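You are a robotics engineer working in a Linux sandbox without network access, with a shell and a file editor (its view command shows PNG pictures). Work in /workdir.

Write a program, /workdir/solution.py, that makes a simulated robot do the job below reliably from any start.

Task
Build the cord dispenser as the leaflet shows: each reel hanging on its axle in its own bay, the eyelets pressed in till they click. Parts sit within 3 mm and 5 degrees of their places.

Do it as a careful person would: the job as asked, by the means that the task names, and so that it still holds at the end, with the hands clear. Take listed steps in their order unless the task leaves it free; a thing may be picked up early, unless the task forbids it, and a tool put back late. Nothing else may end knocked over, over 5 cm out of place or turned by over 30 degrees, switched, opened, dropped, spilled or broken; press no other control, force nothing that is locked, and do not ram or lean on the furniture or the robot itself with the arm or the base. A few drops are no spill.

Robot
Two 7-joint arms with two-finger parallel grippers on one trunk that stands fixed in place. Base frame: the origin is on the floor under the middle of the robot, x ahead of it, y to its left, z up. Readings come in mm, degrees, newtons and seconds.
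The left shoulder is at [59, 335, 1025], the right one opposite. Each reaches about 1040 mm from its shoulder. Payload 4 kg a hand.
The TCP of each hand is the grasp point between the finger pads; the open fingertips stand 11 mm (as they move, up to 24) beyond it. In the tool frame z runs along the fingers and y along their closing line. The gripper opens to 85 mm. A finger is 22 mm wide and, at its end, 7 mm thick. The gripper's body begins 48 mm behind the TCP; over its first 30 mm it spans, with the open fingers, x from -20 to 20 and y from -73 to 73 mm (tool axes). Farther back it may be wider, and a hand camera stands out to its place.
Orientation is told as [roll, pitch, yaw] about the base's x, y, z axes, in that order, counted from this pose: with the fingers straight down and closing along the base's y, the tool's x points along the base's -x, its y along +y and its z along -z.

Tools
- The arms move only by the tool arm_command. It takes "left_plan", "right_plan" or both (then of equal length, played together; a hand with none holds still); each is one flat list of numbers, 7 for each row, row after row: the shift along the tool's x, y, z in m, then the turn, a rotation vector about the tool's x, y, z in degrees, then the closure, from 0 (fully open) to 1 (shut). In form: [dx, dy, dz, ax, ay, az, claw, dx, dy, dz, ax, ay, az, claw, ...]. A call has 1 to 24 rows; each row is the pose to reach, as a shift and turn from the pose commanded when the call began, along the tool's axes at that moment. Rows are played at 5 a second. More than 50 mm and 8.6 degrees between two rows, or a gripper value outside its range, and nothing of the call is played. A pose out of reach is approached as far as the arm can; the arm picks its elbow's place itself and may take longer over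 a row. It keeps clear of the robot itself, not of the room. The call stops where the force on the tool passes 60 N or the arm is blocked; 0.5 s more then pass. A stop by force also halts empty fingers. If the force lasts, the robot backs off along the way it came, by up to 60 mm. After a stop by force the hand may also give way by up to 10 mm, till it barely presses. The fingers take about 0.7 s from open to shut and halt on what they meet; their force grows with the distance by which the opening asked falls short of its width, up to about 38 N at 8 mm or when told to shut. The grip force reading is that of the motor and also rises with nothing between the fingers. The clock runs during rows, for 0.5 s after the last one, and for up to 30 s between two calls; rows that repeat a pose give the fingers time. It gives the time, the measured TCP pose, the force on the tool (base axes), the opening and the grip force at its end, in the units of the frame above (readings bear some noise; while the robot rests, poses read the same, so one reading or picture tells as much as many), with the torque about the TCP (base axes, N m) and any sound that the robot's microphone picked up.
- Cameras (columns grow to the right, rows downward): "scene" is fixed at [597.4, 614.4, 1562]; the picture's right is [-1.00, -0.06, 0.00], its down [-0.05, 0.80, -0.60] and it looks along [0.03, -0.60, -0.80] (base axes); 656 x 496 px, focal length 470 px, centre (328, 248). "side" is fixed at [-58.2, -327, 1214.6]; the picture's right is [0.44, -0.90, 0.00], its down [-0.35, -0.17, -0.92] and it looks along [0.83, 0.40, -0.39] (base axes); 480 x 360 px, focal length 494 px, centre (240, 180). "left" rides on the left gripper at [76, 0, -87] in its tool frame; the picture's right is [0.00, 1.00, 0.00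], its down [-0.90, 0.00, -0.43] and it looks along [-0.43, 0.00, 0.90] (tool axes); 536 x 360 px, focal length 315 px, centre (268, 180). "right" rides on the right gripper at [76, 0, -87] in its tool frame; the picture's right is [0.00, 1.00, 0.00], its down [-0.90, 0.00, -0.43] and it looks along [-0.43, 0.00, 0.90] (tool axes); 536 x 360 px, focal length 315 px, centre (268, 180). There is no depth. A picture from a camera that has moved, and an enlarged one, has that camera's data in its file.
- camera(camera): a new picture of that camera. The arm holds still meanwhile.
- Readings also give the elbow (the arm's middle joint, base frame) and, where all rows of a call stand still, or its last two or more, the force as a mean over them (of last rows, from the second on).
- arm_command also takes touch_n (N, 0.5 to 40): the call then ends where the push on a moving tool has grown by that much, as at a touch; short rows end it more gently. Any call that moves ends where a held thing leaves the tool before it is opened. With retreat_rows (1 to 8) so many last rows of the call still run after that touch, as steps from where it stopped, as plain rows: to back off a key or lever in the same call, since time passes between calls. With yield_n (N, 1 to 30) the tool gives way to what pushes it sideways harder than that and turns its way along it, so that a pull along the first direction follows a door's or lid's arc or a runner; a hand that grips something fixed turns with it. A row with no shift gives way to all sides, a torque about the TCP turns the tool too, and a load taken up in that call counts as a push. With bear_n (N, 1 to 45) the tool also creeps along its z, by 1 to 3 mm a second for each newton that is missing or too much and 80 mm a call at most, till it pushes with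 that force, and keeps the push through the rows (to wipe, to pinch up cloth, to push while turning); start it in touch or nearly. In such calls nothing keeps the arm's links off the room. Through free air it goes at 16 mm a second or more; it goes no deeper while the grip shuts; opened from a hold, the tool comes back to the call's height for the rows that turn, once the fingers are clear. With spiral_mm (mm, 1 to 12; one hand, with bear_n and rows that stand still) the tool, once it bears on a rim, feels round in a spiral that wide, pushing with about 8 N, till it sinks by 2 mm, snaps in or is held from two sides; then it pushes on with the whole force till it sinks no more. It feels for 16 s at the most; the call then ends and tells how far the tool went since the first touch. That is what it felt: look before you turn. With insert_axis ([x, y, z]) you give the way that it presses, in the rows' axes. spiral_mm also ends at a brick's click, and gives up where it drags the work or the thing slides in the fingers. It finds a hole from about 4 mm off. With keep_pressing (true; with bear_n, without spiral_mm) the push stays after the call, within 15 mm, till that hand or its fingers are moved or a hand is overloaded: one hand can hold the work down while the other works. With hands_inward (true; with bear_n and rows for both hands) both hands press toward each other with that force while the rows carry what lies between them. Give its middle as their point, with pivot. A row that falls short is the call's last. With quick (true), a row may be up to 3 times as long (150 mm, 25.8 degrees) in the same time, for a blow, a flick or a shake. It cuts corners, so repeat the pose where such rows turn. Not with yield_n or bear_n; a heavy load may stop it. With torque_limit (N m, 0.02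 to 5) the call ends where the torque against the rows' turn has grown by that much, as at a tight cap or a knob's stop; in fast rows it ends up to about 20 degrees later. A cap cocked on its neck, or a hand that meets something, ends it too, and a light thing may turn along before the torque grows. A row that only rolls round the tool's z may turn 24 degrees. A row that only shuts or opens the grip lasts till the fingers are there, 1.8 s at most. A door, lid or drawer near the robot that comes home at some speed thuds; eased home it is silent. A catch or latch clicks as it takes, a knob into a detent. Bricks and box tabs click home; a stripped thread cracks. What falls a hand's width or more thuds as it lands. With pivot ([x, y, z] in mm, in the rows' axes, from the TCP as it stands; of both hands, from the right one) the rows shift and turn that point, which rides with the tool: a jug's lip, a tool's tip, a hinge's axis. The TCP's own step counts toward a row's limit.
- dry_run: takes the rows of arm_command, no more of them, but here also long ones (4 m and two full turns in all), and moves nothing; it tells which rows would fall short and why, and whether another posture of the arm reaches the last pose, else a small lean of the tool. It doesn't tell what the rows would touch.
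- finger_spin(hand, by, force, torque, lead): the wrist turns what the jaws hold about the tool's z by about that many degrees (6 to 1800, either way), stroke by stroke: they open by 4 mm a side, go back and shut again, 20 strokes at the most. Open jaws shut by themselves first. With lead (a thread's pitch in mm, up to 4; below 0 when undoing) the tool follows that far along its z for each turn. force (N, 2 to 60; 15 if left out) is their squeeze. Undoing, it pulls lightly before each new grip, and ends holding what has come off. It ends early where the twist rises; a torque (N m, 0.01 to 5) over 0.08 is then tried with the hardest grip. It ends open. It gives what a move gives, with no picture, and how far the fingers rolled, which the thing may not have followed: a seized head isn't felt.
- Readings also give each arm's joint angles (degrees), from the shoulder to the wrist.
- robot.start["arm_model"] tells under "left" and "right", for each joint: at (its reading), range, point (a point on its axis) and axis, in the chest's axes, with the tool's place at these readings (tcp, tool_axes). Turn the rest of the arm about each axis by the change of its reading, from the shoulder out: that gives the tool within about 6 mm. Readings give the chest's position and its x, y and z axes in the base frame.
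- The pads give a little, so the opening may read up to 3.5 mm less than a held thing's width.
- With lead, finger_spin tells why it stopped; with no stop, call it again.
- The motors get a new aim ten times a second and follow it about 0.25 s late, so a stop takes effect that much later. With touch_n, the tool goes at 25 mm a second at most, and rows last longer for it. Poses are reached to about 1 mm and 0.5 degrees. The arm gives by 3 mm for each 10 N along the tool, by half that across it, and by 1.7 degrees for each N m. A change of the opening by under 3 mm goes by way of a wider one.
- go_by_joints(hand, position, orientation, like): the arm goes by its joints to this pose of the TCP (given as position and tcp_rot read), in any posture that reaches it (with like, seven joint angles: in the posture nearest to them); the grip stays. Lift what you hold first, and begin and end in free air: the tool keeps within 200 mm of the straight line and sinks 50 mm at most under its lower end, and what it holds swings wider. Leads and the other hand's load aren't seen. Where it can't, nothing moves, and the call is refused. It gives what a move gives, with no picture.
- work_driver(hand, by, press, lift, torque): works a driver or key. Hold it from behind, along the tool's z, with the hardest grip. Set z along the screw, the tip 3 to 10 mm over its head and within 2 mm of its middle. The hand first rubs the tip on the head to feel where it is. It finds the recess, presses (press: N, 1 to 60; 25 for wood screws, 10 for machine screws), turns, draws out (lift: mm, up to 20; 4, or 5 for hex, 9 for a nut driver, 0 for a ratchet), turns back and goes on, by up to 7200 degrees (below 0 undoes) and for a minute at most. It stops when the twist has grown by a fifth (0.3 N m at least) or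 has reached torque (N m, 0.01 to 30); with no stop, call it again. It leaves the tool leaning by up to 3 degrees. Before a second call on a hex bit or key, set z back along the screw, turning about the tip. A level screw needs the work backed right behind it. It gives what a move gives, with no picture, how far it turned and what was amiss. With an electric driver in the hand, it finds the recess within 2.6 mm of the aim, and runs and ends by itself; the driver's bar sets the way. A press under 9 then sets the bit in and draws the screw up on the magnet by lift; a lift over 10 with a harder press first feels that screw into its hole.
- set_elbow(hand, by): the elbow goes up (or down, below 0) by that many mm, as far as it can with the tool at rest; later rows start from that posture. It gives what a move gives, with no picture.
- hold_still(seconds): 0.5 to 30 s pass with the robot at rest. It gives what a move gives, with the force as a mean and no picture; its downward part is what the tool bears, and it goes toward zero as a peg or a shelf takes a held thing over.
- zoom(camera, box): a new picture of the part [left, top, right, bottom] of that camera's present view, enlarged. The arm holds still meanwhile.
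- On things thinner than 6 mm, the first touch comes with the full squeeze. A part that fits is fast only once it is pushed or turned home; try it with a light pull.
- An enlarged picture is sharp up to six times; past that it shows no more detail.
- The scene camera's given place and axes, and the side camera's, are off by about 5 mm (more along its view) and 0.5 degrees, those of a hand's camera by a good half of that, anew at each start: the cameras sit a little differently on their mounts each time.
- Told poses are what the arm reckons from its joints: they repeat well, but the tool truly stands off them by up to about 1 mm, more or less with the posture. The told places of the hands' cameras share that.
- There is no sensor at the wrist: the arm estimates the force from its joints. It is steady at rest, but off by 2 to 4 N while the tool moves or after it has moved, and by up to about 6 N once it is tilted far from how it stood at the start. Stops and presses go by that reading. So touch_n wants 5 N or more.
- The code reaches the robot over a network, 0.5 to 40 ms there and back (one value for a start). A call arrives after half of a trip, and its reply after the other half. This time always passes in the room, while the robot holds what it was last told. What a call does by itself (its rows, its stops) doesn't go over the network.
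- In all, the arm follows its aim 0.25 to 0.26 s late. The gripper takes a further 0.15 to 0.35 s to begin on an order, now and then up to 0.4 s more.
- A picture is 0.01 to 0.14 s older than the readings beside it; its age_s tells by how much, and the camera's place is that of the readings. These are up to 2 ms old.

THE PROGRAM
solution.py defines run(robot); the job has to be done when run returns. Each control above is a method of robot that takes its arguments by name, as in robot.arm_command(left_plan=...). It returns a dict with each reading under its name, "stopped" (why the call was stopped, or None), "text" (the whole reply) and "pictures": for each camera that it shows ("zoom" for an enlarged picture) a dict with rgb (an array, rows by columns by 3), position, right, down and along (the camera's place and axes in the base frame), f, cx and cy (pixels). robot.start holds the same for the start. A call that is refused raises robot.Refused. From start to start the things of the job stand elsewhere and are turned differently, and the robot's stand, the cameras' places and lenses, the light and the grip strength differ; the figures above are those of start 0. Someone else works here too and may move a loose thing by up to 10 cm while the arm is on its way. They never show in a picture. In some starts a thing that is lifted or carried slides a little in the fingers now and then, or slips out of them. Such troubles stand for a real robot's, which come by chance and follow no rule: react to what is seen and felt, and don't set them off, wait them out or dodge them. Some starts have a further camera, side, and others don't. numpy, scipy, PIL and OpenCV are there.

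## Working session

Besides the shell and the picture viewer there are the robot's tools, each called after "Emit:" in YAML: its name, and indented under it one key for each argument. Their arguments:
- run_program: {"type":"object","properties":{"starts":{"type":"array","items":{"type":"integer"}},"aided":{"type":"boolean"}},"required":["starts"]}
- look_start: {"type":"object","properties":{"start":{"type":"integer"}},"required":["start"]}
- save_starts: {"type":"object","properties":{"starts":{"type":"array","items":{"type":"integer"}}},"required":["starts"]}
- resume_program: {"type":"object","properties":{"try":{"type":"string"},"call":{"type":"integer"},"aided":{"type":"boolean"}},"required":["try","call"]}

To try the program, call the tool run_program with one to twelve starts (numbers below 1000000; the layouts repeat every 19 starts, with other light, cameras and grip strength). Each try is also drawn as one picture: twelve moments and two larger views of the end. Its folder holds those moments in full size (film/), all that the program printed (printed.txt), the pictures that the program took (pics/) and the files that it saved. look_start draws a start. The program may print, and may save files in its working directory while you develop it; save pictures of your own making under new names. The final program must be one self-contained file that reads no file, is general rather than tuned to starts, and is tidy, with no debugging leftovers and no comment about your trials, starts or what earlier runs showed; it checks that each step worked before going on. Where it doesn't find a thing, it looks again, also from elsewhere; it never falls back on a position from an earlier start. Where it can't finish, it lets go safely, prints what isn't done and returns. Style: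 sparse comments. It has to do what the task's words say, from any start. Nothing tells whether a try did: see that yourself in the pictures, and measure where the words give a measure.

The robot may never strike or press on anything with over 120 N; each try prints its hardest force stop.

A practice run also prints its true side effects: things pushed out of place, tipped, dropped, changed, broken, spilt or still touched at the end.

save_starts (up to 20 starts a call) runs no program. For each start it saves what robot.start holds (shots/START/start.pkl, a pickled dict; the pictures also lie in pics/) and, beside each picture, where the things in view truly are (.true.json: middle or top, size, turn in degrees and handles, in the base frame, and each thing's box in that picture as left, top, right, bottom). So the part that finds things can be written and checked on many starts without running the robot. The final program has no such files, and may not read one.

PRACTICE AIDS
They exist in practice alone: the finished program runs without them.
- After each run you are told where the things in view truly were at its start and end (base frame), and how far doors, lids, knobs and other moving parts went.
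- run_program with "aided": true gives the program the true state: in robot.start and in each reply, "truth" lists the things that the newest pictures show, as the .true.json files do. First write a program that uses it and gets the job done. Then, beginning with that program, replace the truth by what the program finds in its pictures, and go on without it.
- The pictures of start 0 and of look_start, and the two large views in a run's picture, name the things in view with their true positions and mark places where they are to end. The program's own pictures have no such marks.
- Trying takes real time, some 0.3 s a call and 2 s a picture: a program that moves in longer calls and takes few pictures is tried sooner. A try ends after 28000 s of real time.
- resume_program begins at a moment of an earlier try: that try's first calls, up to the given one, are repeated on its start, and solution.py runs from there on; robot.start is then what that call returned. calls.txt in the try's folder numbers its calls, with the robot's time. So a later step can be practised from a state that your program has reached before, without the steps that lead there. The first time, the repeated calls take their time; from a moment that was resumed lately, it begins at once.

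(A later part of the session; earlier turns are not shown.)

View /workdir/runs/023_start309/film.png

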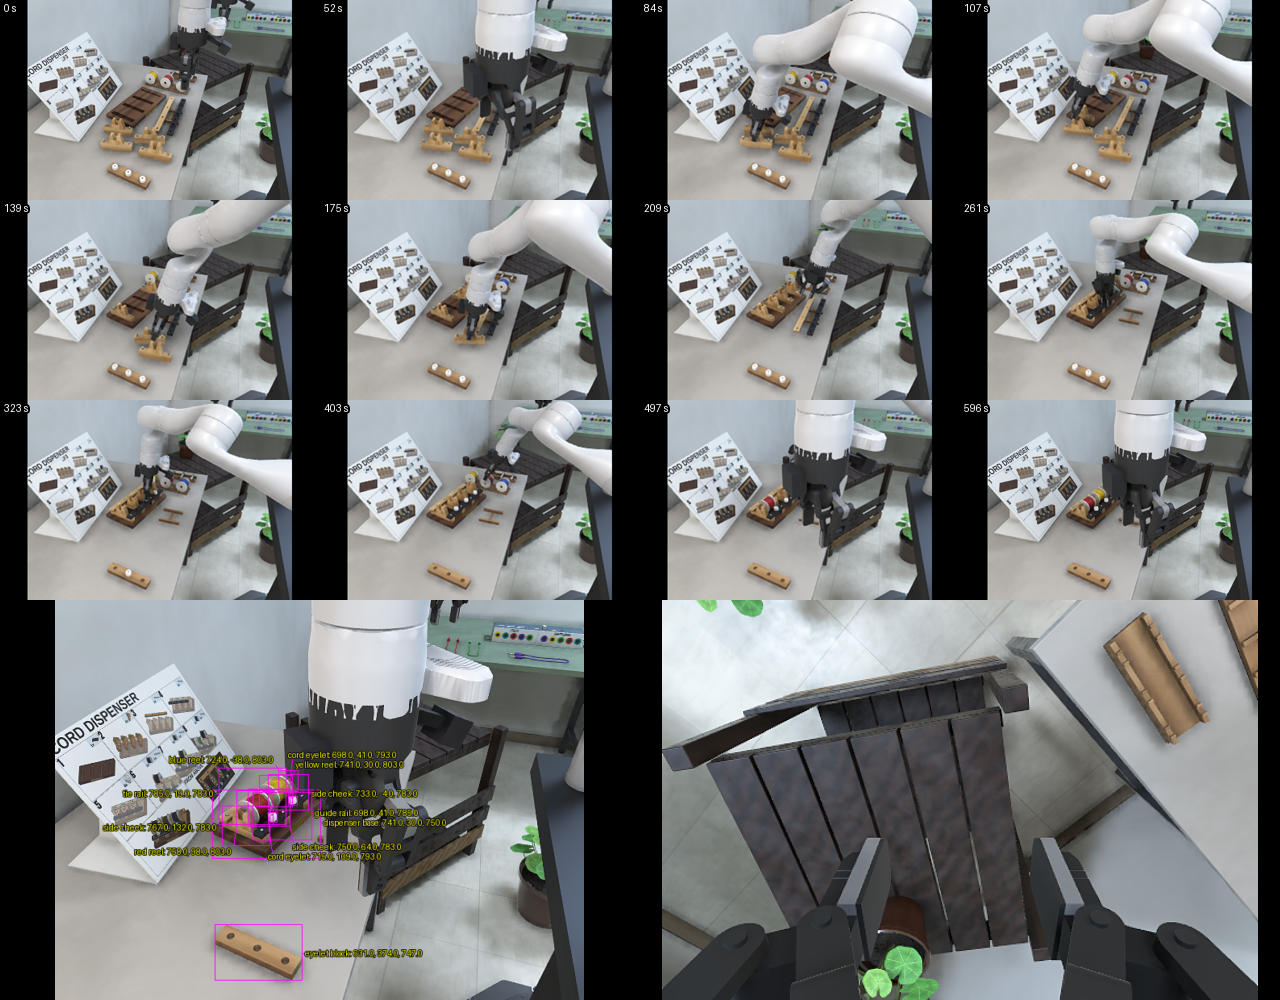

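View /workdir/runs/023_start304/film.png

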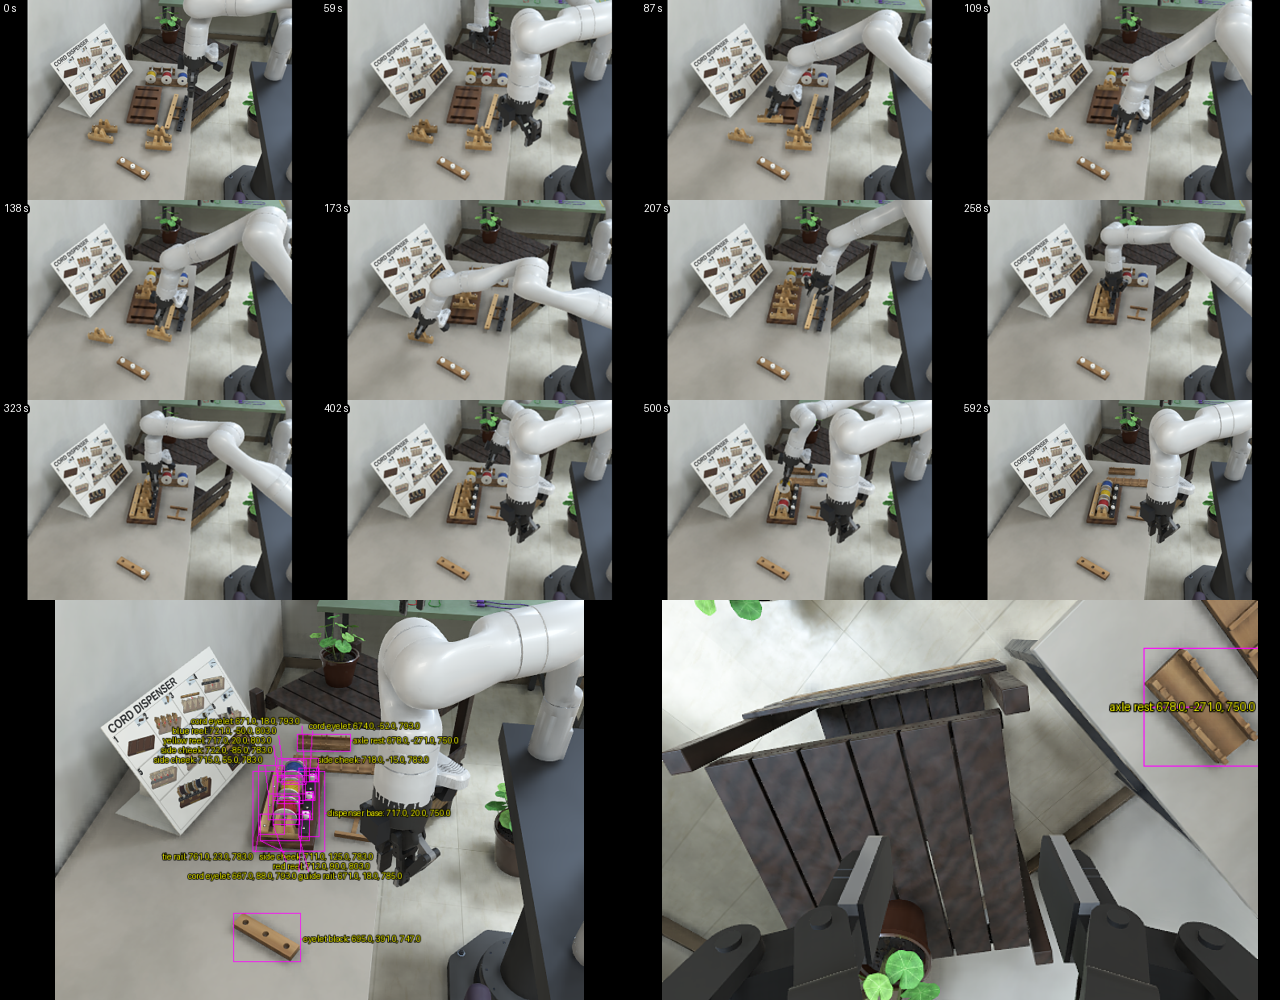

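```bash
cd /workdir && cat dev/pp.py; ls runs/023_start309/pics | tail -12; for d in runs/023_*; do echo $d $(ls $d/pics | grep -c png) $(ls $d/pics | grep scene | grep png | tr '\n' ' '); done
```

```text
import sys,glob,cv2,numpy as np
ims=[]
for a in sys.argv[2:]:
    f=glob.glob(f'/workdir/runs/{sys.argv[1]}/pics/{int(a):03d}_*.png')[0];im=cv2.imread(f);cv2.putText(im,a,(4,20),0,.7,(255,0,255),2);ims.append(im)
h=max(i.shape[0] for i in ims);w=max(i.shape[1] for i in ims);cols=3
M=np.zeros((h*((len(ims)+cols-1)//cols),w*cols,3),np.uint8)
for k,i in enumerate(ims): M[k//cols*h:k//cols*h+i.shape[0],k%cols*w:k%cols*w+i.shape[1]]=i
cv2.imwrite('/workdir/pics/a.png',cv2.resize(M,None,fx=.8,fy=.8,interpolation=cv2.INTER_AREA))
425_right.json
425_right.png
433_zoom.json
433_zoom.png
448_right.json
448_right.png
450_right.json
450_right.png
453_right.json
453_right.png
458_right.json
458_right.png
runs/023_start300 119 000_scene.png
runs/023_start301 110 000_scene.png
runs/023_start302 106 000_scene.png
runs/023_start303 102 000_scene.png
runs/023_start304 109 000_scene.png
runs/023_start305 110 000_scene.png
runs/023_start306 102 000_scene.png
runs/023_start307 107 000_scene.png
runs/023_start308 113 000_scene.png
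runs/023_start309 112 000_scene.png
runs/023_start310 109 000_scene.png
runs/023_start311 120 000_scene.png
```

```bash
cd /workdir && sed -n 1150,1813p solution.py
```

```text
# ---------------------------------------------------------------- the job

SURVEY_SPOTS = ((620, -230), (790, -200), (740, 30), (590, 30), (620, 310), (810, 290))
AWKWARD = 16


class Job:
    def __init__(self, robot):
        self.arms = [Arm(robot, "left"), Arm(robot, "right")]
        self.bench = Bench()
        self.held = self.grasp = self.in_hand = None
        self.tries_in_hand = 0

    # ------------------------------------------------------------ moving about

    def overhead(self, pose):
        """The pose raised till the hand passes over everything on the table."""
        return raised(pose, max(0, self.bench.top(self.held) + 18 - apply(pose, hand_shape(0).corners)[:, 2].min()))

    def detour(self, goal):
        """Where a joint's end bars the straight way, gets to above goal by the joints, high over the table."""
        arm, lift = self.arm, 70 + (self.held.kind.size.max() / 2 if self.held else 0)
        start, end = (raised(self.overhead(raised(pose, -lift)), lift) for pose in (arm.aim, goal))
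        for _ in range(5):
            if not arm.play(arm.way(arm.aim, raised(arm.aim, start[2, 3] - arm.aim[2, 3]), 20, 8)):
                return arm.swing(end)
        raise Setback(f"the {arm.name} arm is stuck")

    def travel(self, goal):
        arm = self.arm
        far = norm((place(goal) - place(arm.aim))[:2]) > 25 or norm(to_twist(inv(arm.aim) @ goal)[3:]) > 12
        try:
            for via in (self.overhead(arm.aim), self.overhead(goal)) if far else ():
                if not np.allclose(via, arm.aim) and not np.allclose(via, goal):
                    arm.move(via)
            arm.move(goal)
        except OutOfReach:
            self.detour(goal)
            arm.move(goal)

    def carry(self, goal):
        try:
            self.skim(goal)
        except OutOfReach:
            self.detour(goal)

    def skim(self, goal):
        """Takes the held part to over goal, no higher than the things on the way require."""
        arm, height = self.arm, self.arm.aim[2, 3]
        sliding = (18 if self.held.shape is CHEEK else 8) * Z
        points = np.vstack([hand_shape(self.grasp.width).skin, apply(self.in_hand, self.held.shape.skin)])

        def at_height(pose):
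            return raised(pose, height - pose[2, 3])

        def free(pose):
            return self.bench.room(apply(at_height(pose), points) - sliding, self.held, within=11) > 10

        # What stands far back is first drawn forward, away from the leaflet.
        behind = arm.aim[0, 3] - max(goal[0, 3], self.bench.base[0, 3] + 30)
        for end in [shift(-behind) @ arm.aim] * int(behind > 30) + [goal]:
            way = [arm.aim, *arm.way(arm.aim, end, 8, 3)]
            for k, pose in enumerate(way):
                if not free(pose):
                    if k > 2:
                        arm.move(at_height(way[k - 2]), 20)
                    while not all(map(free, way[k:k + 8])):
                        height += 6
                    arm.move(at_height(arm.aim), 20)
            arm.move(at_height(end), 20)

    def park(self):
        self.travel(level((470, self.arm.side * 470, 1080), self.arm.side * 45) @ DOWN)
        if np.abs(np.subtract(self.arm.joints[:6], USUAL_JOINTS)).max() > 80:
            with contextlib.suppress(Setback):
                self.arm.swing(self.arm.aim)

    def use(self, arm):
        if arm is not self.arm:
            self.park()
            self.arm = arm

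    # ------------------------------------------------------------ finding things

    def view_of(self, spot, distance, avoid=()):
        """A view of a spot on the table, from another side than the views to avoid."""
        spot = np.r_[spot[:2], self.bench.table + 25]
        if self.held:
            self.arm.move(raised(self.overhead(raised(self.arm.aim, -60)), 60), 20)
        else:
            self.use(min(self.arms, key=lambda arm: norm(spot - arm.shoulder) - 120 * (arm is self.arm)))
        self.travel(self.overhead(self.arm.viewpoint(spot, distance, [place(view.pose) for view in avoid])))
        if not self.held:
            self.arm.grip(OPEN)
        view = self.arm.look()
        if self.held:
            self.check_hold()
            view.screens.append((self.held.shape, self.held.pose))
        return view

    def survey(self):
        bench = self.bench
        for arm in self.arms:
            arm.calibrate()
        views = [self.view_of(spot, 340) for spot in SURVEY_SPOTS]
        self.find_base(views[4:] + views[:4])
        if not label_shows(views, bench.base):
            bench.set_base(bench.base @ turn(z=180))
        for name, count in KIT.items():
            kind = KINDS[name]
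            for score, pose in detect(views, kind, kind.rests[:1], bench.table, bench.things(), 5 * count + 2):
                if bench.missing(name) and not occupied(kind, pose, bench.things()):
                    if score < kind.good + 0.13:
                        bench.last_seen[name] = place(pose)
                        break
                    bench.add(kind, pose)
        for name in KIT:
            with contextlib.suppress(Setback):
                self.search(name)

    def find_base(self, views=()):
        """Finds the base anywhere on the table, beginning with the last two of the views."""
        bench, views = self.bench, list(views)
        known, kind = bench.base is not None, Kind("base", bench.assembly, "wood", 0.5)
        facing, freedom = heading(bench.base) if known else 0, (3, 3, 1 if known else 5, 0.1, 0.1, 1)
        for spot in [*([place(bench.base)] * 2 if known else [None]), *SURVEY_SPOTS]:
            if spot is not None:
                views.append(self.view_of(spot, 340, views))
            poses = [level(place(guess), facing + wrap(heading(guess) - facing, 180))
                     for view in views[-2:] for guess in candidates(view, kind, kind.rests, bench.table, (), 6)]
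            if known:
                poses = [bench.base] + [pose @ shift(0, y) for pose in poses for y in BAYS.values()]
            pose, score = max((fit(views[-2:], kind.shape, pose, freedom) for pose in poses),
                              key=second, default=(None, 0))
            if score > kind.good:
                # Most edges fit one bay off as well; all the views and the colour decide.
                pose = max((pose @ shift(0, y) for y in BAYS.values()),
                           key=lambda at: fit(views, kind.shape, at, freedom)[1] + colour_share(views, kind, at))
                if not known and abs(pose[2, 3] - bench.table) > 8:
                    bench.table = pose[2, 3]
                return bench.set_base(level((*pose[:2, 3], bench.table), heading(pose)))
        raise Setback("the base is not to be found")

    def sightings(self, kind):
        """Yields poses at which a part may lie, looking first where one was last seen."""
        bench, views = self.bench, []
        spots = [bench.last_seen[kind.name]] * 2 if kind.name in bench.last_seen else []
        for spot in [*spots, *sorted(SURVEY_SPOTS, key=lambda spot: norm(spots[0][:2] - spot) if spots else 0)]:
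            views.append(self.view_of(spot, 290, views))
            view, things = views[-1:], bench.things()
            seats = [raised(bench.base @ shift(*seat), 2) for seat in bench.open_seats(kind.name)]
            yield from (seat for seat in seats if match(view, kind, seat, np.full(6, 1.5), things)[1] > kind.good)
            for rests in (kind.rests, kind.odd_rests):
                for score, pose in detect(view, kind, rests, bench.table, things)[:4]:
                    if score > 0.65 * kind.good:
                        yield pose

    def search(self, name):
        """Looks for the missing parts of a sort, and returns the loose ones."""
        bench, examined = self.bench, []
        for pose in self.sightings(KINDS[name]) if bench.missing(name) else ():
            if all(norm(place(pose) - other) > 25 for other in examined):
                examined.append(place(pose))
                if self.examine(KINDS[name], pose) and not bench.missing(name):
                    break
        if not bench.loose(name):
            raise Setback(f"no {name} is to be found")
        return bench.loose(name)

    def examine(self, kind, guess):
        """Looks at what may be a part from several sides. True if it is one; it is then added to the bench."""
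        bench, things, wide, close, poses = self.bench, self.bench.things(), [], [], [guess]
        middle = apply(guess, kind.inner).mean(0)
        for _ in range(3):
            wide.append(self.view_of(middle, 200 + kind.size.max() / 3, wide))
            close.append(self.arm.look(apply(guess, kind.shape.corners), 40) if kind.size.max() < 100 else wide[-1])
            poses += candidates(wide[-1], kind, kind.rests + kind.odd_rests, bench.table, things, 5,
                                (middle[:2] - 55, middle[:2]))
        over = shift(z=2 * kind.shape.corners[:, 2].min() + kind.size[2]) @ turn(y=180)
        trials = [(pose, 0) for pose in [*poses, guess @ over]]
        for spread, keep in ((3, 6), (1.5, 3), (1, 1)):
            freedom = np.r_[[spread] * 3, np.minimum(spread * 4, spread * 200 / np.maximum(
                np.roll(kind.size, 1), np.roll(kind.size, 2)))]
            trials = sorted((match(close, kind, pose, freedom, things) for pose, _ in trials), key=second)[-keep:]
        pose, score = trials[0]
        if kind.shape is GUIDE_RAIL and abs(pose[2, 2]) > 0.7:
            # The plain underside fits either side; only the bosses tell them apart.
            pose = pose if pose[2, 2] > 0 else pose @ over
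            upright = fit(close, bosses_shape(), pose, (1, 1, 2.5, 0.1, 0.1, 0.1), things)[1] > 0.28
            pose = match(close, kind, pose if upright else pose @ over, 2 * freedom, things)[0]
        pose, score = kind.plainest(pose, bench.table), score * handiness(guess)
        if score < 0.9 * kind.good or not can_lie(kind, pose, bench.table, things):
            return False
        bench.add(kind, pose)
        return True

    # ------------------------------------------------------------ measuring

    def see_base(self, views, shifts=(0,)):
        """Finds the base exactly, close to where it was. False if it is not there."""
        bench = self.bench
        loose = [(part.shape, part.pose) for part in bench.loose()]
        guess = level(place(bench.base), heading(bench.base))
        pose, score = max((fit(views, bench.assembly, guess @ shift(x), (2, 2, 1, 0.15, 0.15, 0.8), loose)
                           for x in shifts), key=second)
        way = norm(place(pose) - place(guess))
        there = way < 10 and score > (0.33 if way < 2 else 0.45)
        if there:
            bench.set_base(pose)
        return there

    def see_part(self, part, view, coloured=True):
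        """Finds a loose part exactly, close to where it was. Returns how far off that was."""
        before, others = part.pose, self.bench.things(part)
        freedom = freedom_at(before, 2.5, 0.1, 0.1, 2) * part.kind.telling
        pose, score = fit([view], part.shape, before, freedom, others)
        share = colour_share([view], part.kind, pose, others)
        if score < (0.65 if part.shape is AXLE and share > 0.7 else 0.85) * part.kind.good or coloured and share < 0.25:
            raise self.bench.lose(part, "is not where it was")
        part.pose = pose
        return part.way_to(before, LEVEL)

    def check_hold(self):
        part = self.held
        part.pose = self.arm.pose @ self.in_hand
        if self.arm.gap < self.grasp.width / 2:
            self.held = None
            raise self.bench.lose(part, "has slipped out of the fingers")

    def see_held(self, view=None):
        """Finds how the held part sits in the fingers. Returns how far it has shifted."""
        self.check_hold()
        part, tool, guess = self.held, self.arm.pose, self.held.pose
        small = part.shape in (EYELET, AXLE)
        if small or view is None:
            view = self.arm.look(part.corners(), 30)
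        freedom = freedom_at(guess, 1.5, 0.4, 0.4, 0.2 if small else 2, tool[:3, 1]) * part.kind.telling
        if part.shape in RAILS:
            freedom[4] = 2
        for width in (1, 4):
            trials = [fit([view], part.shape, raised(guess, -slid), freedom * width)
                      for slid in range(0, 30 if part.shape is CHEEK else 18, 4)]
            pose, score = max(trials, key=lambda trial: trial[1] - 0.005 * norm(place(trial[0]) - place(guess)))
            if score > part.kind.good:
                if part.shape is AXLE and abs(pose[2, 3] - guess[2, 3]) < 1.5:
                    pose[2, 3] = guess[2, 3]
                part.pose, self.in_hand = pose, inv(tool) @ pose
                return part.way_to(guess)
        raise Setback(f"the {part.name} has shifted in the fingers")

    # ------------------------------------------------------------ planning

    def plans(self, part, start, targets, exact=True):
        """The easiest way to take a part from start to each of the targets."""
        best, easiest = [Plan(np.inf, None, None, None, None)] * len(targets), self.bench.easiest
        for arm, grasp in itertools.product(self.arms, part.how.grasps):
            cost = grasp.cost + (arm is not self.arm)
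            if any(cost < plan.cost for plan in best) and (grasp.exact or not exact):
                taking, source = easiest(arm, part, start, grasp.pose, part.opening(grasp))
                for k, target in enumerate(targets):
                    if cost + taking < best[k].cost:
                        putting, end = easiest(arm, part, raised(target, 1), grasp.pose, grasp.width + 8)
                        plan = Plan(cost + taking + putting, arm, grasp, source, raised(end, -1))
                        best[k] = min(best[k], plan, key=first)
        return best

    def can_grasp(self, part, pose, limit=np.inf):
        return any(self.bench.easiest(arm, part, pose, grasp.pose, part.opening(grasp))[0] < limit
                   for grasp in part.how.grasps for arm in self.arms)

    def fetch(self, name, targets):
        """Picks up the handiest part for the most awkward of the targets, and returns that target."""
        for attempt in range(5):
            parts = self.search(name) if attempt else self.bench.loose(name)
            parts = [part for part in parts if self.bench.on_base(part)] or parts
            table = [[(plan.cost, plan, part) for plan in self.plans(part, part.pose, targets)] for part in parts]
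            options = [min(column, key=first) for column in zip(*table)]
            cost, plan, part = max([option for option in options if option[0] < AWKWARD] or [min(options, key=first)],
                                   key=first)
            if cost < AWKWARD or not self.rearrange(part, targets, cost):
                self.pick(part, plan, mounting=True)
                return plan.end
        raise Setback(f"the {name} cannot be taken to its place")
< truncated lines 285-351 >
        self.reach_down(part, grasp)
        arm.grip(0)
        lag = to_twist(inv(arm.pose) @ part.pose @ grasp.pose)
        if abs(arm.gap - grasp.width + 1) > (3 if grasp.exact else 8):
            self.bench.blocked.append(part.pose @ grasp.pose)
            arm.grip(max(arm.gap, grasp.width) + part.how.spare)
            arm.move(raised(arm.aim, 30))
            raise self.bench.lose(part, "was not between the fingers")
        self.held, self.grasp, self.tries_in_hand = part, grasp, 0
        self.in_hand = from_twist(lag * (1, 0, 1, 0, 1, 0)) @ inv(grasp.pose)
        arm.move(raised(arm.aim, 14), 5)

    def touch(self, goal):
        """Sets the shut fingertips lightly on something."""
        self.travel(raised(goal, 45))
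        self.arm.grip(0)
        self.arm.settle(raised(goal, 12))
        self.arm.feel(raised(goal, -6), 5, 2)

    def drag(self, part):
        """Draws a part to where it can be grasped, with the shut fingertips bearing on its top."""
        bench, skin, hand = self.bench, apply(part.pose, part.shape.skin), hand_shape(0).skin
        top = apply(part.pose, part.kind.inner).mean(0)
        top[2] = skin[norm((skin - top) * LEVEL, axis=1) < 12, 2].max()
        poses = [pinch(0, top, 0, -abs(lean) / 8, lean, yaw).pose for lean in LEANS[::3] for yaw in range(0, 360, 15)]
        holds = sorted(((arm.effort(pose), arm, pose) for pose in poses for arm in self.arms
                        if arm.effort(pose) < np.inf and bench.room(apply(pose, hand), part) > -2), key=first)
        ways = [length * turn(z=yaw)[:3, 0] for length in (11, 20, 35, 55, 90) for yaw in range(0, 360, 20)]
        tightest = min(bench.room(skin + 2 * Z, part), 0) - 1
        for way in sorted(ways, key=lambda way: norm(way) + way[0] / 2):
            steps = np.linspace(0 * way, way, 6)
            if bench.room(np.vstack(skin + 2 * Z + steps[:, None]), part) < tightest:
                continue
            free = ((arm, pose) for _, arm, pose in holds if arm.strain(shift(*way) @ pose) < np.inf
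                    and bench.room(np.vstack(apply(pose, hand) + steps[:, None]), part) > -2)
            arm, pose = next(free, (None, None))
            if arm and self.can_grasp(part, shift(*0.8 * way) @ part.pose, 12):
                self.use(arm)
                self.travel(self.overhead(pose))
                arm.grip(0)
                self.touch(pose)
                arm.push(4)
                arm.feel(shift(*way) @ arm.aim, 14)
                return arm.move(self.overhead(raised(arm.aim, 20)), 10)
        return None

    def let_go(self):
        self.check_hold()
        self.held = None
        self.arm.grip(self.arm.gap + 9)

    def set_down(self, pose=None):
        """Sets the held part down at pose, or else wherever that is easiest."""
        part, arm, bench = self.held, self.arm, self.bench
        if pose is None:
            options = [(extra, *bench.easiest(arm, part, station, inv(self.in_hand), self.grasp.width + 8))
                       for extra, station in zip(*bench.stations(part))]
            pose = min(options, key=lambda option: option[0] + min(option[1], 99))[2]
        self.carry(pose @ inv(self.in_hand))
        arm.move(raised(pose @ inv(self.in_hand), 25), 20)
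        with contextlib.suppress(Setback):
            self.see_held()
        if self.held:
            arm.settle(raised(pose @ inv(self.in_hand), 13))
            arm.feel(raised(pose @ inv(self.in_hand), -0.5), 6, 2)
            self.let_go()
            arm.move(arm.aim @ shift(z=-35), 8)
            bench.lose(part, "has been set down")
            if any(alike(pose, home, 3) for home in bench.homes[part.name]):
                bench.add(part.kind, pose)

    # ------------------------------------------------------------ mounting

    def line_up(self, end):
        """Brings the held part just above where it engages. end is its seat's pose in the base's frame."""
        part, arm, bench = self.held, self.arm, self.bench
        self.carry(bench.base @ end @ inv(self.in_hand))
        for looks, height in enumerate((15, 5, 2, 2, 2)):
            view = arm.look()
            self.see_held(view)
            if not self.see_base([view], (0,) if looks else range(-60, 61, 12)):
                self.find_base()
                raise Setback("the base was not where it had been")
            sideways = part.way_to(bench.base @ end, LEVEL)
            arm.trim()
            arm.move(raised(bench.base @ end @ inv(self.in_hand), part.how.entry + height), 3 if looks else 20)
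            if looks > 1 and sideways < 1.5:
                return

    def lower(self, end):
        """Lowers the held part into its seat; where it sits on a rim, it tries a little to each side."""
        part, arm = self.held, self.arm
        for nudge in ((0, 0), (-2, 0), (2, 0), (0, 1.7), (0, -1.7)):
            goal = self.bench.base @ shift(*nudge) @ end @ inv(self.in_hand)
            if any(nudge):
                arm.settle(raised(goal, part.how.entry + 2))
            for _ in range(2):
                arm.feel(raised(goal, 1 if part.shape is REEL else -1.5), 7 if part.shape is REEL else 10, 1.5)
                self.check_hold()
                if arm.pose[2, 3] < goal[2, 3] + part.how.engaged:
                    return
            arm.move(raised(arm.pose, part.how.entry + 3), 4)
            if self.see_held() > 3:
                break
        raise Setback(f"the {part.name} does not go in")

    def bear_down(self, force, clicks):
        """Presses harder step by step, up to force or till more clicks are heard than so far."""
        arm, free = self.arm, self.arm.force
        for _ in range(force // 3):
            if arm.force[2] - free[2] < force and arm.clicks == clicks:
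                arm.push(4)
        arm.move(arm.pose, 4)

    def press_home(self, part, clicks):
        """Presses on the top of a part with the shut fingertips."""
        arm, top = self.arm, apply(part.pose, (0, 0, part.shape.corners[:, 2].max()))
        poses = [pinch(0, top, 0, -abs(lean) / 8, lean, heading(self.bench.base) + yaw).pose
                 for lean in LEANS for yaw in range(0, 360, 180 if part.shape is CHEEK else 30)]
        goal = min(poses, key=lambda pose: arm.effort(pose) - 3 * self.bench.room(
            apply(pose, hand_shape(0).skin), part, within=3))
        self.touch(goal)
        self.bear_down(25 if part.shape is EYELET else 8, clicks)
        arm.move(raised(goal, 60), 20)
        arm.grip(40)

    def is_seated(self, part, end, within=3.0):
        """Looks whether a part is in its seat; if in doubt, from further sides too."""
        views = [self.arm.look()]
        while True:
            self.see_base(views)
            seat = self.bench.base @ end
            freedom = np.array([1.5, 1.5, 2.5, 1.5, 1.5, 1]) * part.kind.telling
            part.pose, score = max((fit(views, part.shape, raised(seat, height), freedom, self.bench.things(part))
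                                    for height in (0, part.how.entry)), key=second)
            if score > part.kind.good and part.way_to(seat) < within:
                return True
            if len(views) == 3:
                return False
            views.append(self.view_of(place(seat), 230, views))

    def put(self, end):
        part, arm, bench = self.held, self.arm, self.bench
        self.line_up(end)
        clicks = arm.clicks
        self.lower(end)
        if part.shape is not REEL:
            self.bear_down(25 if part.shape is EYELET else 4, clicks)
        self.let_go()
        arm.move(raised(arm.aim, 50), 20)
        if part.shape is EYELET:
            if arm.clicks == clicks:
                self.press_home(part, clicks)
            home = arm.clicks > clicks or self.is_seated(part, end, 1.4)
        else:
            home = self.is_seated(part, end)
            if not home and part.shape is not REEL and part.way_to(bench.base @ end, LEVEL) < 4:
                self.press_home(part, self.arm.clicks)
                home = self.is_seated(part, end)
        if not home:
            raise bench.lose(part, "has not gone home")
        bench.set_seat(part, min(STEPS[part.name], key=lambda seat: norm(seat - place(end))))

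    def thread(self, reel):
        """Pushes the held axle through a reel where it lies. A reel that gives way shows that the axle missed."""
        axle, arm, bench = self.held, self.arm, self.bench
        reel.pose = bench.easiest(arm, axle, reel.pose, self.grasp.pose, 18)[1]

        def goal(y, z):
            return reel.pose @ shift(0, y, z) @ inv(self.in_hand)

        def push_to(y, z):
            arm.trim()
            arm.feel(goal(y, z), 8, 3)
            self.check_hold()
            return self.see_part(reel, arm.look(), False)

        self.carry(goal(-68, 0))
        arm.move(goal(-64, 14), 12)
        self.see_held()
        self.see_part(reel, arm.look(), False)
        arm.move(goal(-60, 0), 5)
        try:
            for z in (0, 1.6, -1.6):
                arm.settle(goal(-56.5, z))
                if push_to(-49.5, z) < 1.5:
                    break
            else:
                raise Setback(f"the axle does not find the bore of the {reel.name}")
            for y in (-40, -22, -2):
                given = push_to(y, z)
                z -= 0.8 * (given > 2)
                if given > 7 and y < -30:
                    raise Setback(f"the axle pushes the {reel.name} away")
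        except Setback:
            if not self.held:
                bench.threaded.add(reel.name)
                bench.last_seen[reel.name] = place(reel.pose)
            arm.move(goal(-65, 0), 5)
            raise
        self.let_go()
        bench.parts.remove(axle)
        bench.threaded.add(reel.name)
        arm.move(goal(-15, 2), 8)

    def tuck_in(self, reel):
        """Looks whether an axle sticks out of a reel; if so, pushes it in with the side of the shut fingers."""
        bench, views = self.bench, []
        for _ in range(2):
            self.view_of(place(reel.pose), 230, views)
            views.append(self.arm.look(apply(reel.pose, REEL.corners * (1, 3.5, 1))))
        offset = axle_offset(views, reel.pose, bench.things())
        facing = reel.pose @ turn(z=180 * (offset > 0))
        outward = shift(*(offset + 7 * np.sign(offset)) * reel.pose[:3, 1])
        goals = [facing @ pinch(0, (0, -44, 0), 0, 5, 0, yaw, tilt).pose
                 for yaw in (-90, 90) for tilt in both_ways(0, 15, 30, 45)]
        goals = [goal for goal in goals
                 if all(bench.room(apply(pose, hand_shape(0).skin), reel) > 2 for pose in (goal, outward @ goal))]
        cost, arm, goal = min(((arm.effort(goal) + 2 * (arm is not self.arm), arm, goal)
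                               for arm in self.arms for goal in goals), key=first, default=(np.inf, None, None))
        if abs(offset) > 7 and cost < np.inf:
            bench.threaded.add(reel.name)
            self.use(arm)
            self.travel(self.overhead(outward @ goal))
            arm.grip(0)
            arm.move(raised(outward @ goal, 45), 20)
            for pose in (outward @ goal, goal):
                arm.feel(pose, 8, 4)
            arm.move(self.overhead(arm.aim), 10)

    def prepare_reel(self, reel):
        """Takes a step towards a reel that lies ready with its axle in it. True if it does already."""
        bench = self.bench
        cradled = lies_like(raised(reel.kind.rests[0], bench.table), reel.pose, 3)
        roomy = bench.room(apply(reel.pose, REEL.skin * (1.2, 2.6, 1)), reel, floor=False) > 1
        handy = cradled or reel.name in bench.threaded and roomy and reel.pose[2, 2] > 0.99
        if not handy and self.rearrange(reel, []):
            return False
        if bench.last_seen.pop(reel.name, None) is not None:
            self.tuck_in(reel)
        if reel.name in bench.threaded:
            return True
        self.search("axle")
        self.fetch("axle", [reel.pose])
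        self.thread(reel)
        return False

    def prepare(self, part):
        """Does what a part needs before it is fetched. True if it is to be fetched now."""
        for seat in self.bench.open_seats(part.name) if part.shape is EYELET else ():
            if norm(place(part.pose) - apply(self.bench.base, seat)) < 5 and part.pose[2, 2] > 0.9:
                self.press_home(part, self.arm.clicks)
                if not self.is_seated(part, shift(*seat)):
                    raise self.bench.lose(part, "has not gone home")
                self.bench.set_seat(part, seat)
                return False
        return part.shape is not REEL or self.prepare_reel(part)

    def advance(self, name):
        """Mounts one part of a sort, or takes a step towards that."""
        bench = self.bench
        if self.held:
            self.check_hold()
            self.tries_in_hand += 1
            if self.tries_in_hand > 3 or self.held.name != name or not self.grasp.exact:
                return self.set_down()
        elif not self.prepare(self.search(name)[-1]):
            return None
        seats = [bench.base @ shift(*seat) for seat in bench.open_seats(name)]
        if not self.held:
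            return self.put(inv(bench.base) @ self.fetch(name, seats))
        cost, end = min((bench.easiest(self.arm, self.held, seat, inv(self.in_hand), self.grasp.width + 8)
                         for seat in seats), key=first)
        return self.put(inv(bench.base) @ end) if cost < np.inf else self.set_down()

    def mount(self, name):
        """Mounts one part of a sort, trying again after setbacks."""
        count, troubles = len(self.bench.open_seats(name)), Counter()
        for _ in range(24):
            try:
                self.advance(name)
            except Setback as setback:
                troubles[str(setback)] += 1
                if troubles[str(setback)] > 5:
                    raise
            if len(self.bench.open_seats(name)) < count:
                return
        raise Setback(f"the {name} cannot be taken to its place")

    def withdraw(self):
        """Sets down what is still held, if need be straight below, and takes the hand out of the way."""
        for attempt in range(4):
            with contextlib.suppress(Setback):
                if self.held and attempt < 2:
                    self.set_down()
                elif self.held:
                    self.arm.feel(raised(self.arm.aim, self.bench.table - self.arm.aim[2, 3]), 6, 5)
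                    self.let_go()
                return self.park()
        return print("The hand could not be taken clear.")


def run(robot):
    job = Job(robot)
    try:
        job.survey()
        for name in STEPS:
            while job.bench.open_seats(name):
                job.mount(name)
    except Setback as setback:
        print(f"Giving up: {setback}. Not mounted:",
              ", ".join(name for name in STEPS for _ in job.bench.open_seats(name)))
    job.withdraw()
```

```bash
cd /workdir && for d in runs/023_*; do echo $d; awk '{c=substr($4,1,1); if(c=="a")c="."; printf "%s", c} END{print ""}' $d/calls.txt; done; python3 - <<'E'
import glob,cv2,numpy as np
ims=[]
for d in sorted(glob.glob('/workdir/runs/023_*')):
    f=sorted(glob.glob(d+'/pics/*.png'))[-1]; im=cv2.imread(f); im=cv2.resize(im,(536,360)); cv2.putText(im,d[-3:],(4,20),0,.7,(255,0,255),2); ims.append(im)
cv2.imwrite('/workdir/pics/last12.png',np.vstack([np.hstack(ims[i:i+3]) for i in range(0,12,3)]))
E
```

```text
runs/023_start300
zzzz..c.c.c.c..c.c..c..c.c.c.cz.cz..cz....z.....c.c.c......c.....z.......c.c.c......c....z.....c.c.c......c....z........c.c.c......c....c.......c.c.c......c....c.......c.c.c......c...z.......cz.cz.cz.........z.......cz.cz.cz........z.......c.cz.cz.cz...z.......cz.cz.cz..........z......zc.....c.c.c.c.......z..................c.c.c....c....z......zc.....c.c.c.c......z............c.c.c....c...z......zc.....c.c.c.c......z................c.c.c....c.
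runs/023_start301
zzzz..c.c.c.c..c.c...z.....c.c.c......c....z.....c.c.c......c....z.......c.c.c......c.....z........c.c.c......c....c.......c.c.c......c...c...c.......c.c.c......c....z.......cz.cz.cz.........z.......cz.cz.cz........z.........cz.cz.cz.........z......zc...c.c.c.c......z............c.c.c....c...z......zc.....c.c.c.c......z..............c.c.c....c...z...c.cz.cz..cz...z......zc.....c.c.c.c......z................c.c.c....c.
runs/023_start302
zzzz..c.c.c.c..c.c....z.......c.c.c......c....z.......c.c.c......c....z.....c.c.c.......c...z.....c.c.c......c....c.......c.c.c....c..c.c.c......c...c...c.......c.c.c......c....z.......cz.cz.cz........z.......cz.cz.cz.........z........cz.cz.cz..........z........zc...c.c.c.c......z..................c.c.c....c...z......zc...c.c.c.c......z..............c.c.c....c...z......zc.....c.c.c.c......z................c.c.c....c.
runs/023_start303
zzzz..c.c.c.c..c.c...z.....c.c.c.......c....z.....c.c.c......c....z.....c.c.c.......c....z.......c.c.c.......c....c.........c.c.c......c...c...c.......c.c.c......c....z.......cz.cz.cz.........z.......cz.cz.cz........z.......cz.cz.cz.........z......zc.....c.c.c.c.......z..............c.c.c....c....z......zc...c.c.c.c......z..............c.c.c....c...z......zc...c.c.c.c......z..............c.c.c....c.
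runs/023_start304
zzzz..c.c.c.c..c.c..c.cz.cz.cz....z........c.c.c......c....z.....c.c.c......c....z.....c.c.c......c....z........c.c.c......c....c.........c.c.c......c...c...c.......c.c.c......c....z.......cz.cz.cz........z.......cz.cz.cz.........z.........cz.cz.cz.........z......zc...c.c.c.c......z................c.c.c....c...z......zc.....c.c.c.c......z............c.c.c....c...z......zc.....c.c.c.c......z................c.c.c....c.
runs/023_start305
zzzz..c.c.c.c..c.c....z.....c.c.c......c.....z.......c.c.c......c....z.....c.c.c......c....z.......c.c.c......c....c.........c.c.c......c...c...c.......c.c.c......c....z.......cz.cz.cz.........z.......cz.cz.cz........z........c.cz.cz.cz...z.......cz.cz.cz..........z......zc.....c.c.c.c.......z................c.c.c....c....z........zc.....c.c.c.c......z..............c.c.c....c...z......zc.....c.c.c.c......z................c.c.c....c.
runs/023_start306
zzzz..c.c.c.c..c.c....z.......c.c.c......c.....z.....c.c.c.......c....z.......c.c.c.......c....z.......c.c.c......c....c.........c.c.c......c...c...c.......c.c.c......c....z.......cz.cz.cz.........z.......cz.cz.cz.........z.......cz.cz.cz.........z......zc.....c.c.c.c......z..............c.c.c....c...z......zc...c.c.c.c......z..............c.c.c....c...z......zc.....c.c.c.c......z................c.c.c....c.
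runs/023_start307
zzzz..c.c.c.c..c.c...z........c.c.c.c....z.....c.c.c......c....z.....c.c.c......c....z.....c.c.c......c....z........c.c.c......c....c.......c.c.c......c...c...c.......c.c.c......c....z.......cz.cz.cz........z.......cz.cz.cz........z.......cz.cz.cz..........z......zc....c.c.c.c.......z..................c.c.c....c....z......zc.....c.c.c.c......z..............c.c.c....c...z......zc...c.c.c.c......z................c.c.c....c.
runs/023_start308
zzzz..c.c.c.c..c.c..c.cz.cz.cz....z.......c.c.c......c....z.....c.c.c......c....z.....c.c.c......c....z.......c.c.c......c....c.......c.c.c......c...c...c.......c.c.c......c....z.........cz.cz.cz.........z.........cz.cz.cz.........z.......cz.cz.cz..........z......zc...c.c.c.c......z..............c.c.c....c..cz.cz...z......zc.....c.c.c.c......z..............c.c.c....c...z......zc.....c.c.c.c......z................c.c.c....c.
runs/023_start309
zzzz..c.c.c.c..c.c..c.cz.cz.cz....z.....c.c.c.......c....z.......c.c.c......c....z.....c.c.c......c....z.......c.c.c......c....c.......c.c.c......c....c.......c.c.c......c....z.......cz.cz.cz........z.......cz.cz.cz........z.......cz.cz.cz.........z......zc...c.c.c.c.......z..............c.c.c....c...cz.cz...z......zc.....c.c.c.c......z..............c.c.c....c...z......zc....c.c.c.c......z..............c.c.c....c.
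runs/023_start310
zzzz..c.c.c.c..c.c..c.cz.cz.cz....z.....c.c.c.......c....z..........c.c.c......c....z.......c.c.c.......c....z.......c.c.c......c....c.........c.c.c......c...c...c.......c.c.c......c....z.......cz.cz.cz.........z.........cz.cz.cz........z.........cz.cz.cz.........z......zc....c.c.c.c......z..............c.c.c....c...z......zc.....c.c.c.c......z...............c.c.c....c...z......zc.....c.c.c.c......z..............c.c.c....c.
runs/023_start311
zzzz..c.c.c.c..c.c..c.cz.cz.cz.c.cz.cz.cz....z.....c.c.c......c....z.........c.c.c......c....z..........c.c.c......c....z........c.c.c......c....c.......c.c.c......c...c...c.......c.c.c......c....z.........cz.cz.cz........z.........cz.cz.cz.........z.......cz.cz.cz.........z......zc.....c.c.c.c.......z..............c.c.c....c...cz.cz...z......zc...c.c.c.c......z..............c.c.c....c...z......zc....c.c.c.c......z................c.c.c....c.
```

View /workdir/pics/last12.png

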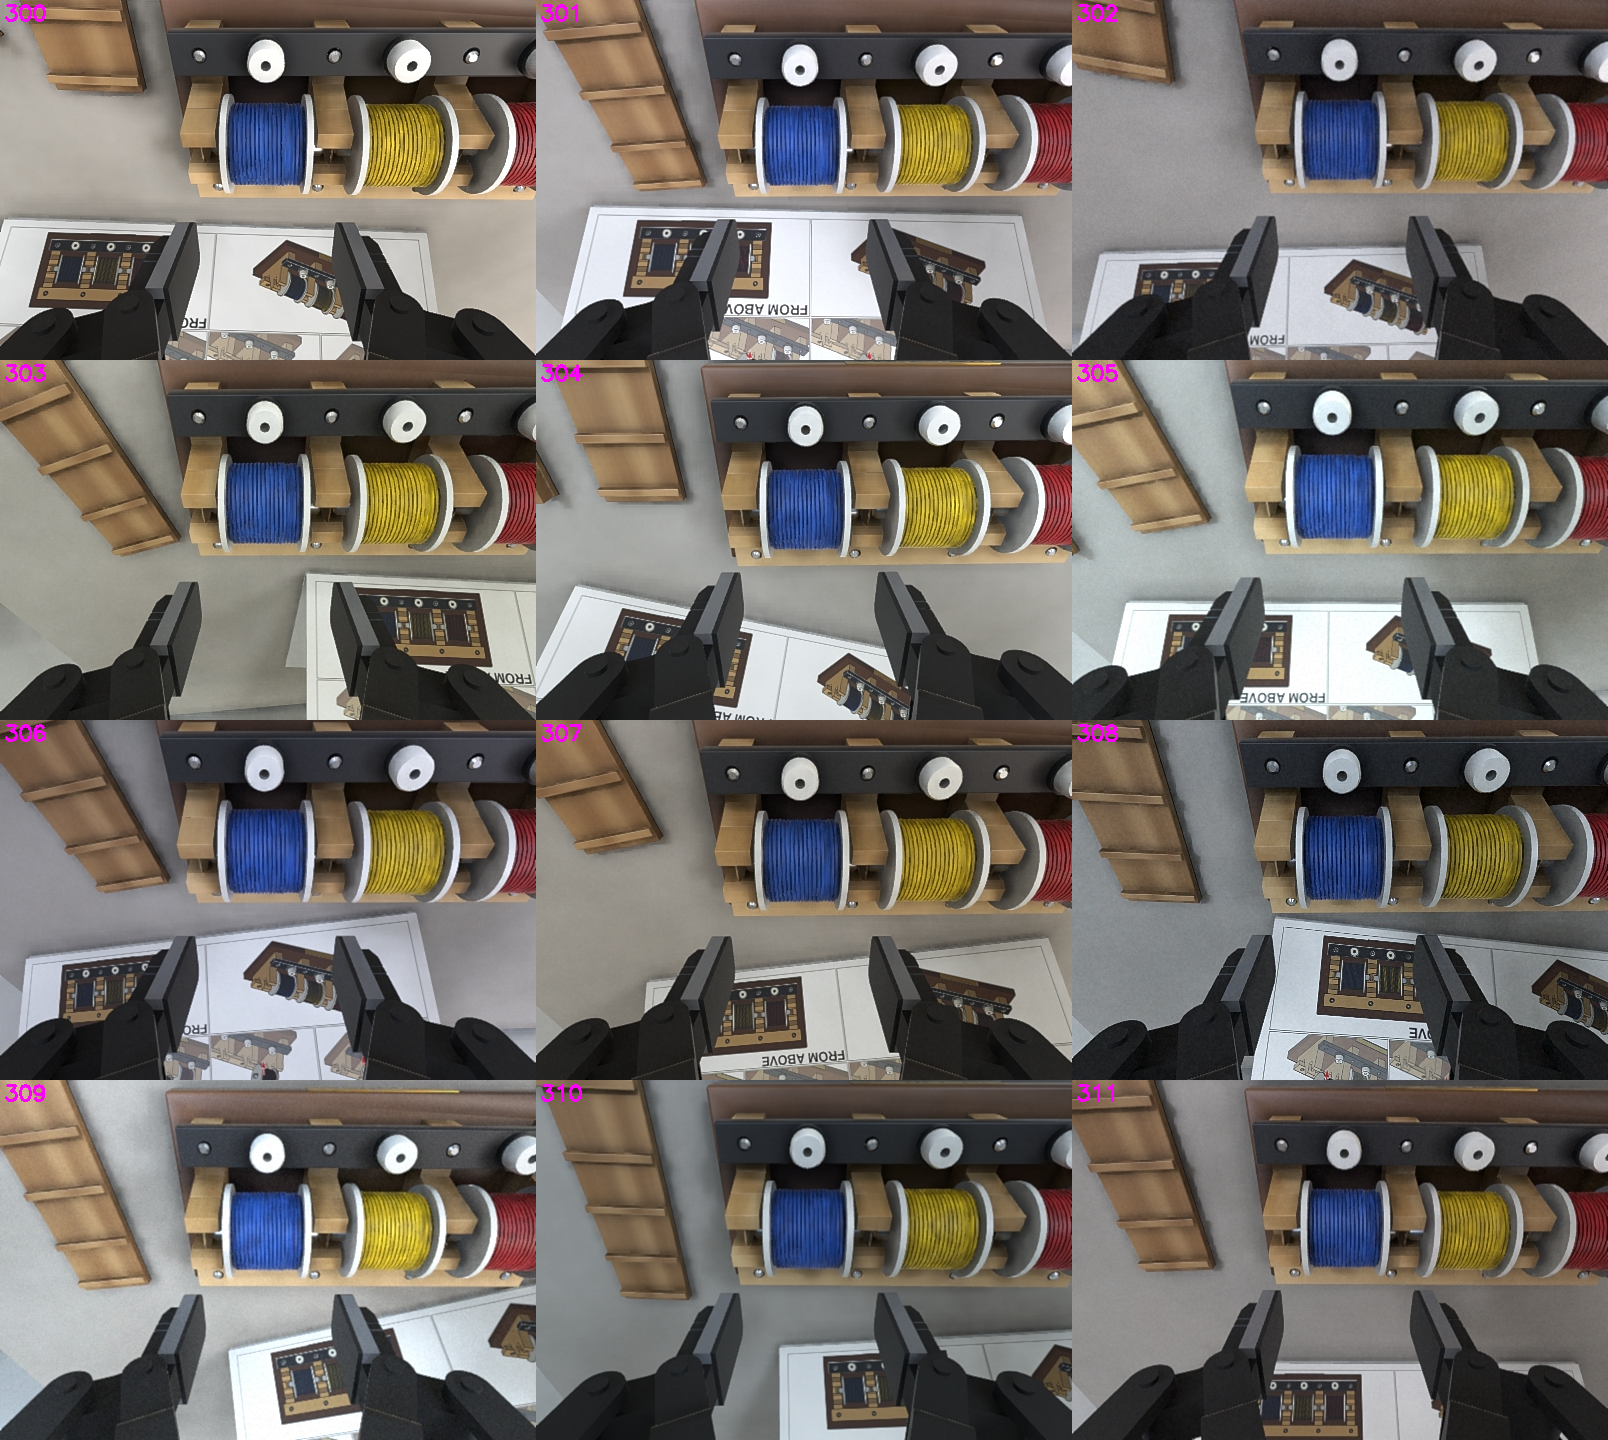

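```bash
cd /workdir && python3 - <<'E' 2>&1 | tail
import glob,cv2,numpy as np
def seq(s):
    d=f'/workdir/runs/023_start{s}'
    t=''.join('.' if l.split()[3][0] in 'ag' else l.split()[3][0] for l in open(d+'/calls.txt'))
    fs=[f for f in sorted(glob.glob(d+'/pics/*.png')) if '/000_' not in f]
    return t,fs
rows=[]
for s,pat in ((300,'z.......c.cz.cz.cz'),(305,'z........c.cz.cz.cz'),(301,'z...c.cz.cz..cz'),(302,'c.c.c....c..c.c.c'),(307,'z........c.c.c.c....z')):
    t,fs=seq(s); i=t.index(pat); k=sum(c!='.' for c in t[:i]); print(s,i,k,len(fs),sum(c!='.' for c in t))
    ims=[]
    for f in fs[k:k+5]:
        im=cv2.resize(cv2.imread(f),(400,270)); cv2.putText(im,f'{s} '+f.split('/')[-1][:-4],(4,20),0,.6,(255,0,255),2); ims.append(im)
    rows.append(np.hstack(ims))
cv2.imwrite('/workdir/pics/events.png',np.vstack(rows))
E
```

```text
300 232 64 115 115
305 217 55 106 106
301 348 86 106 106
302 122 31 102 102
307 21 10 103 103
```

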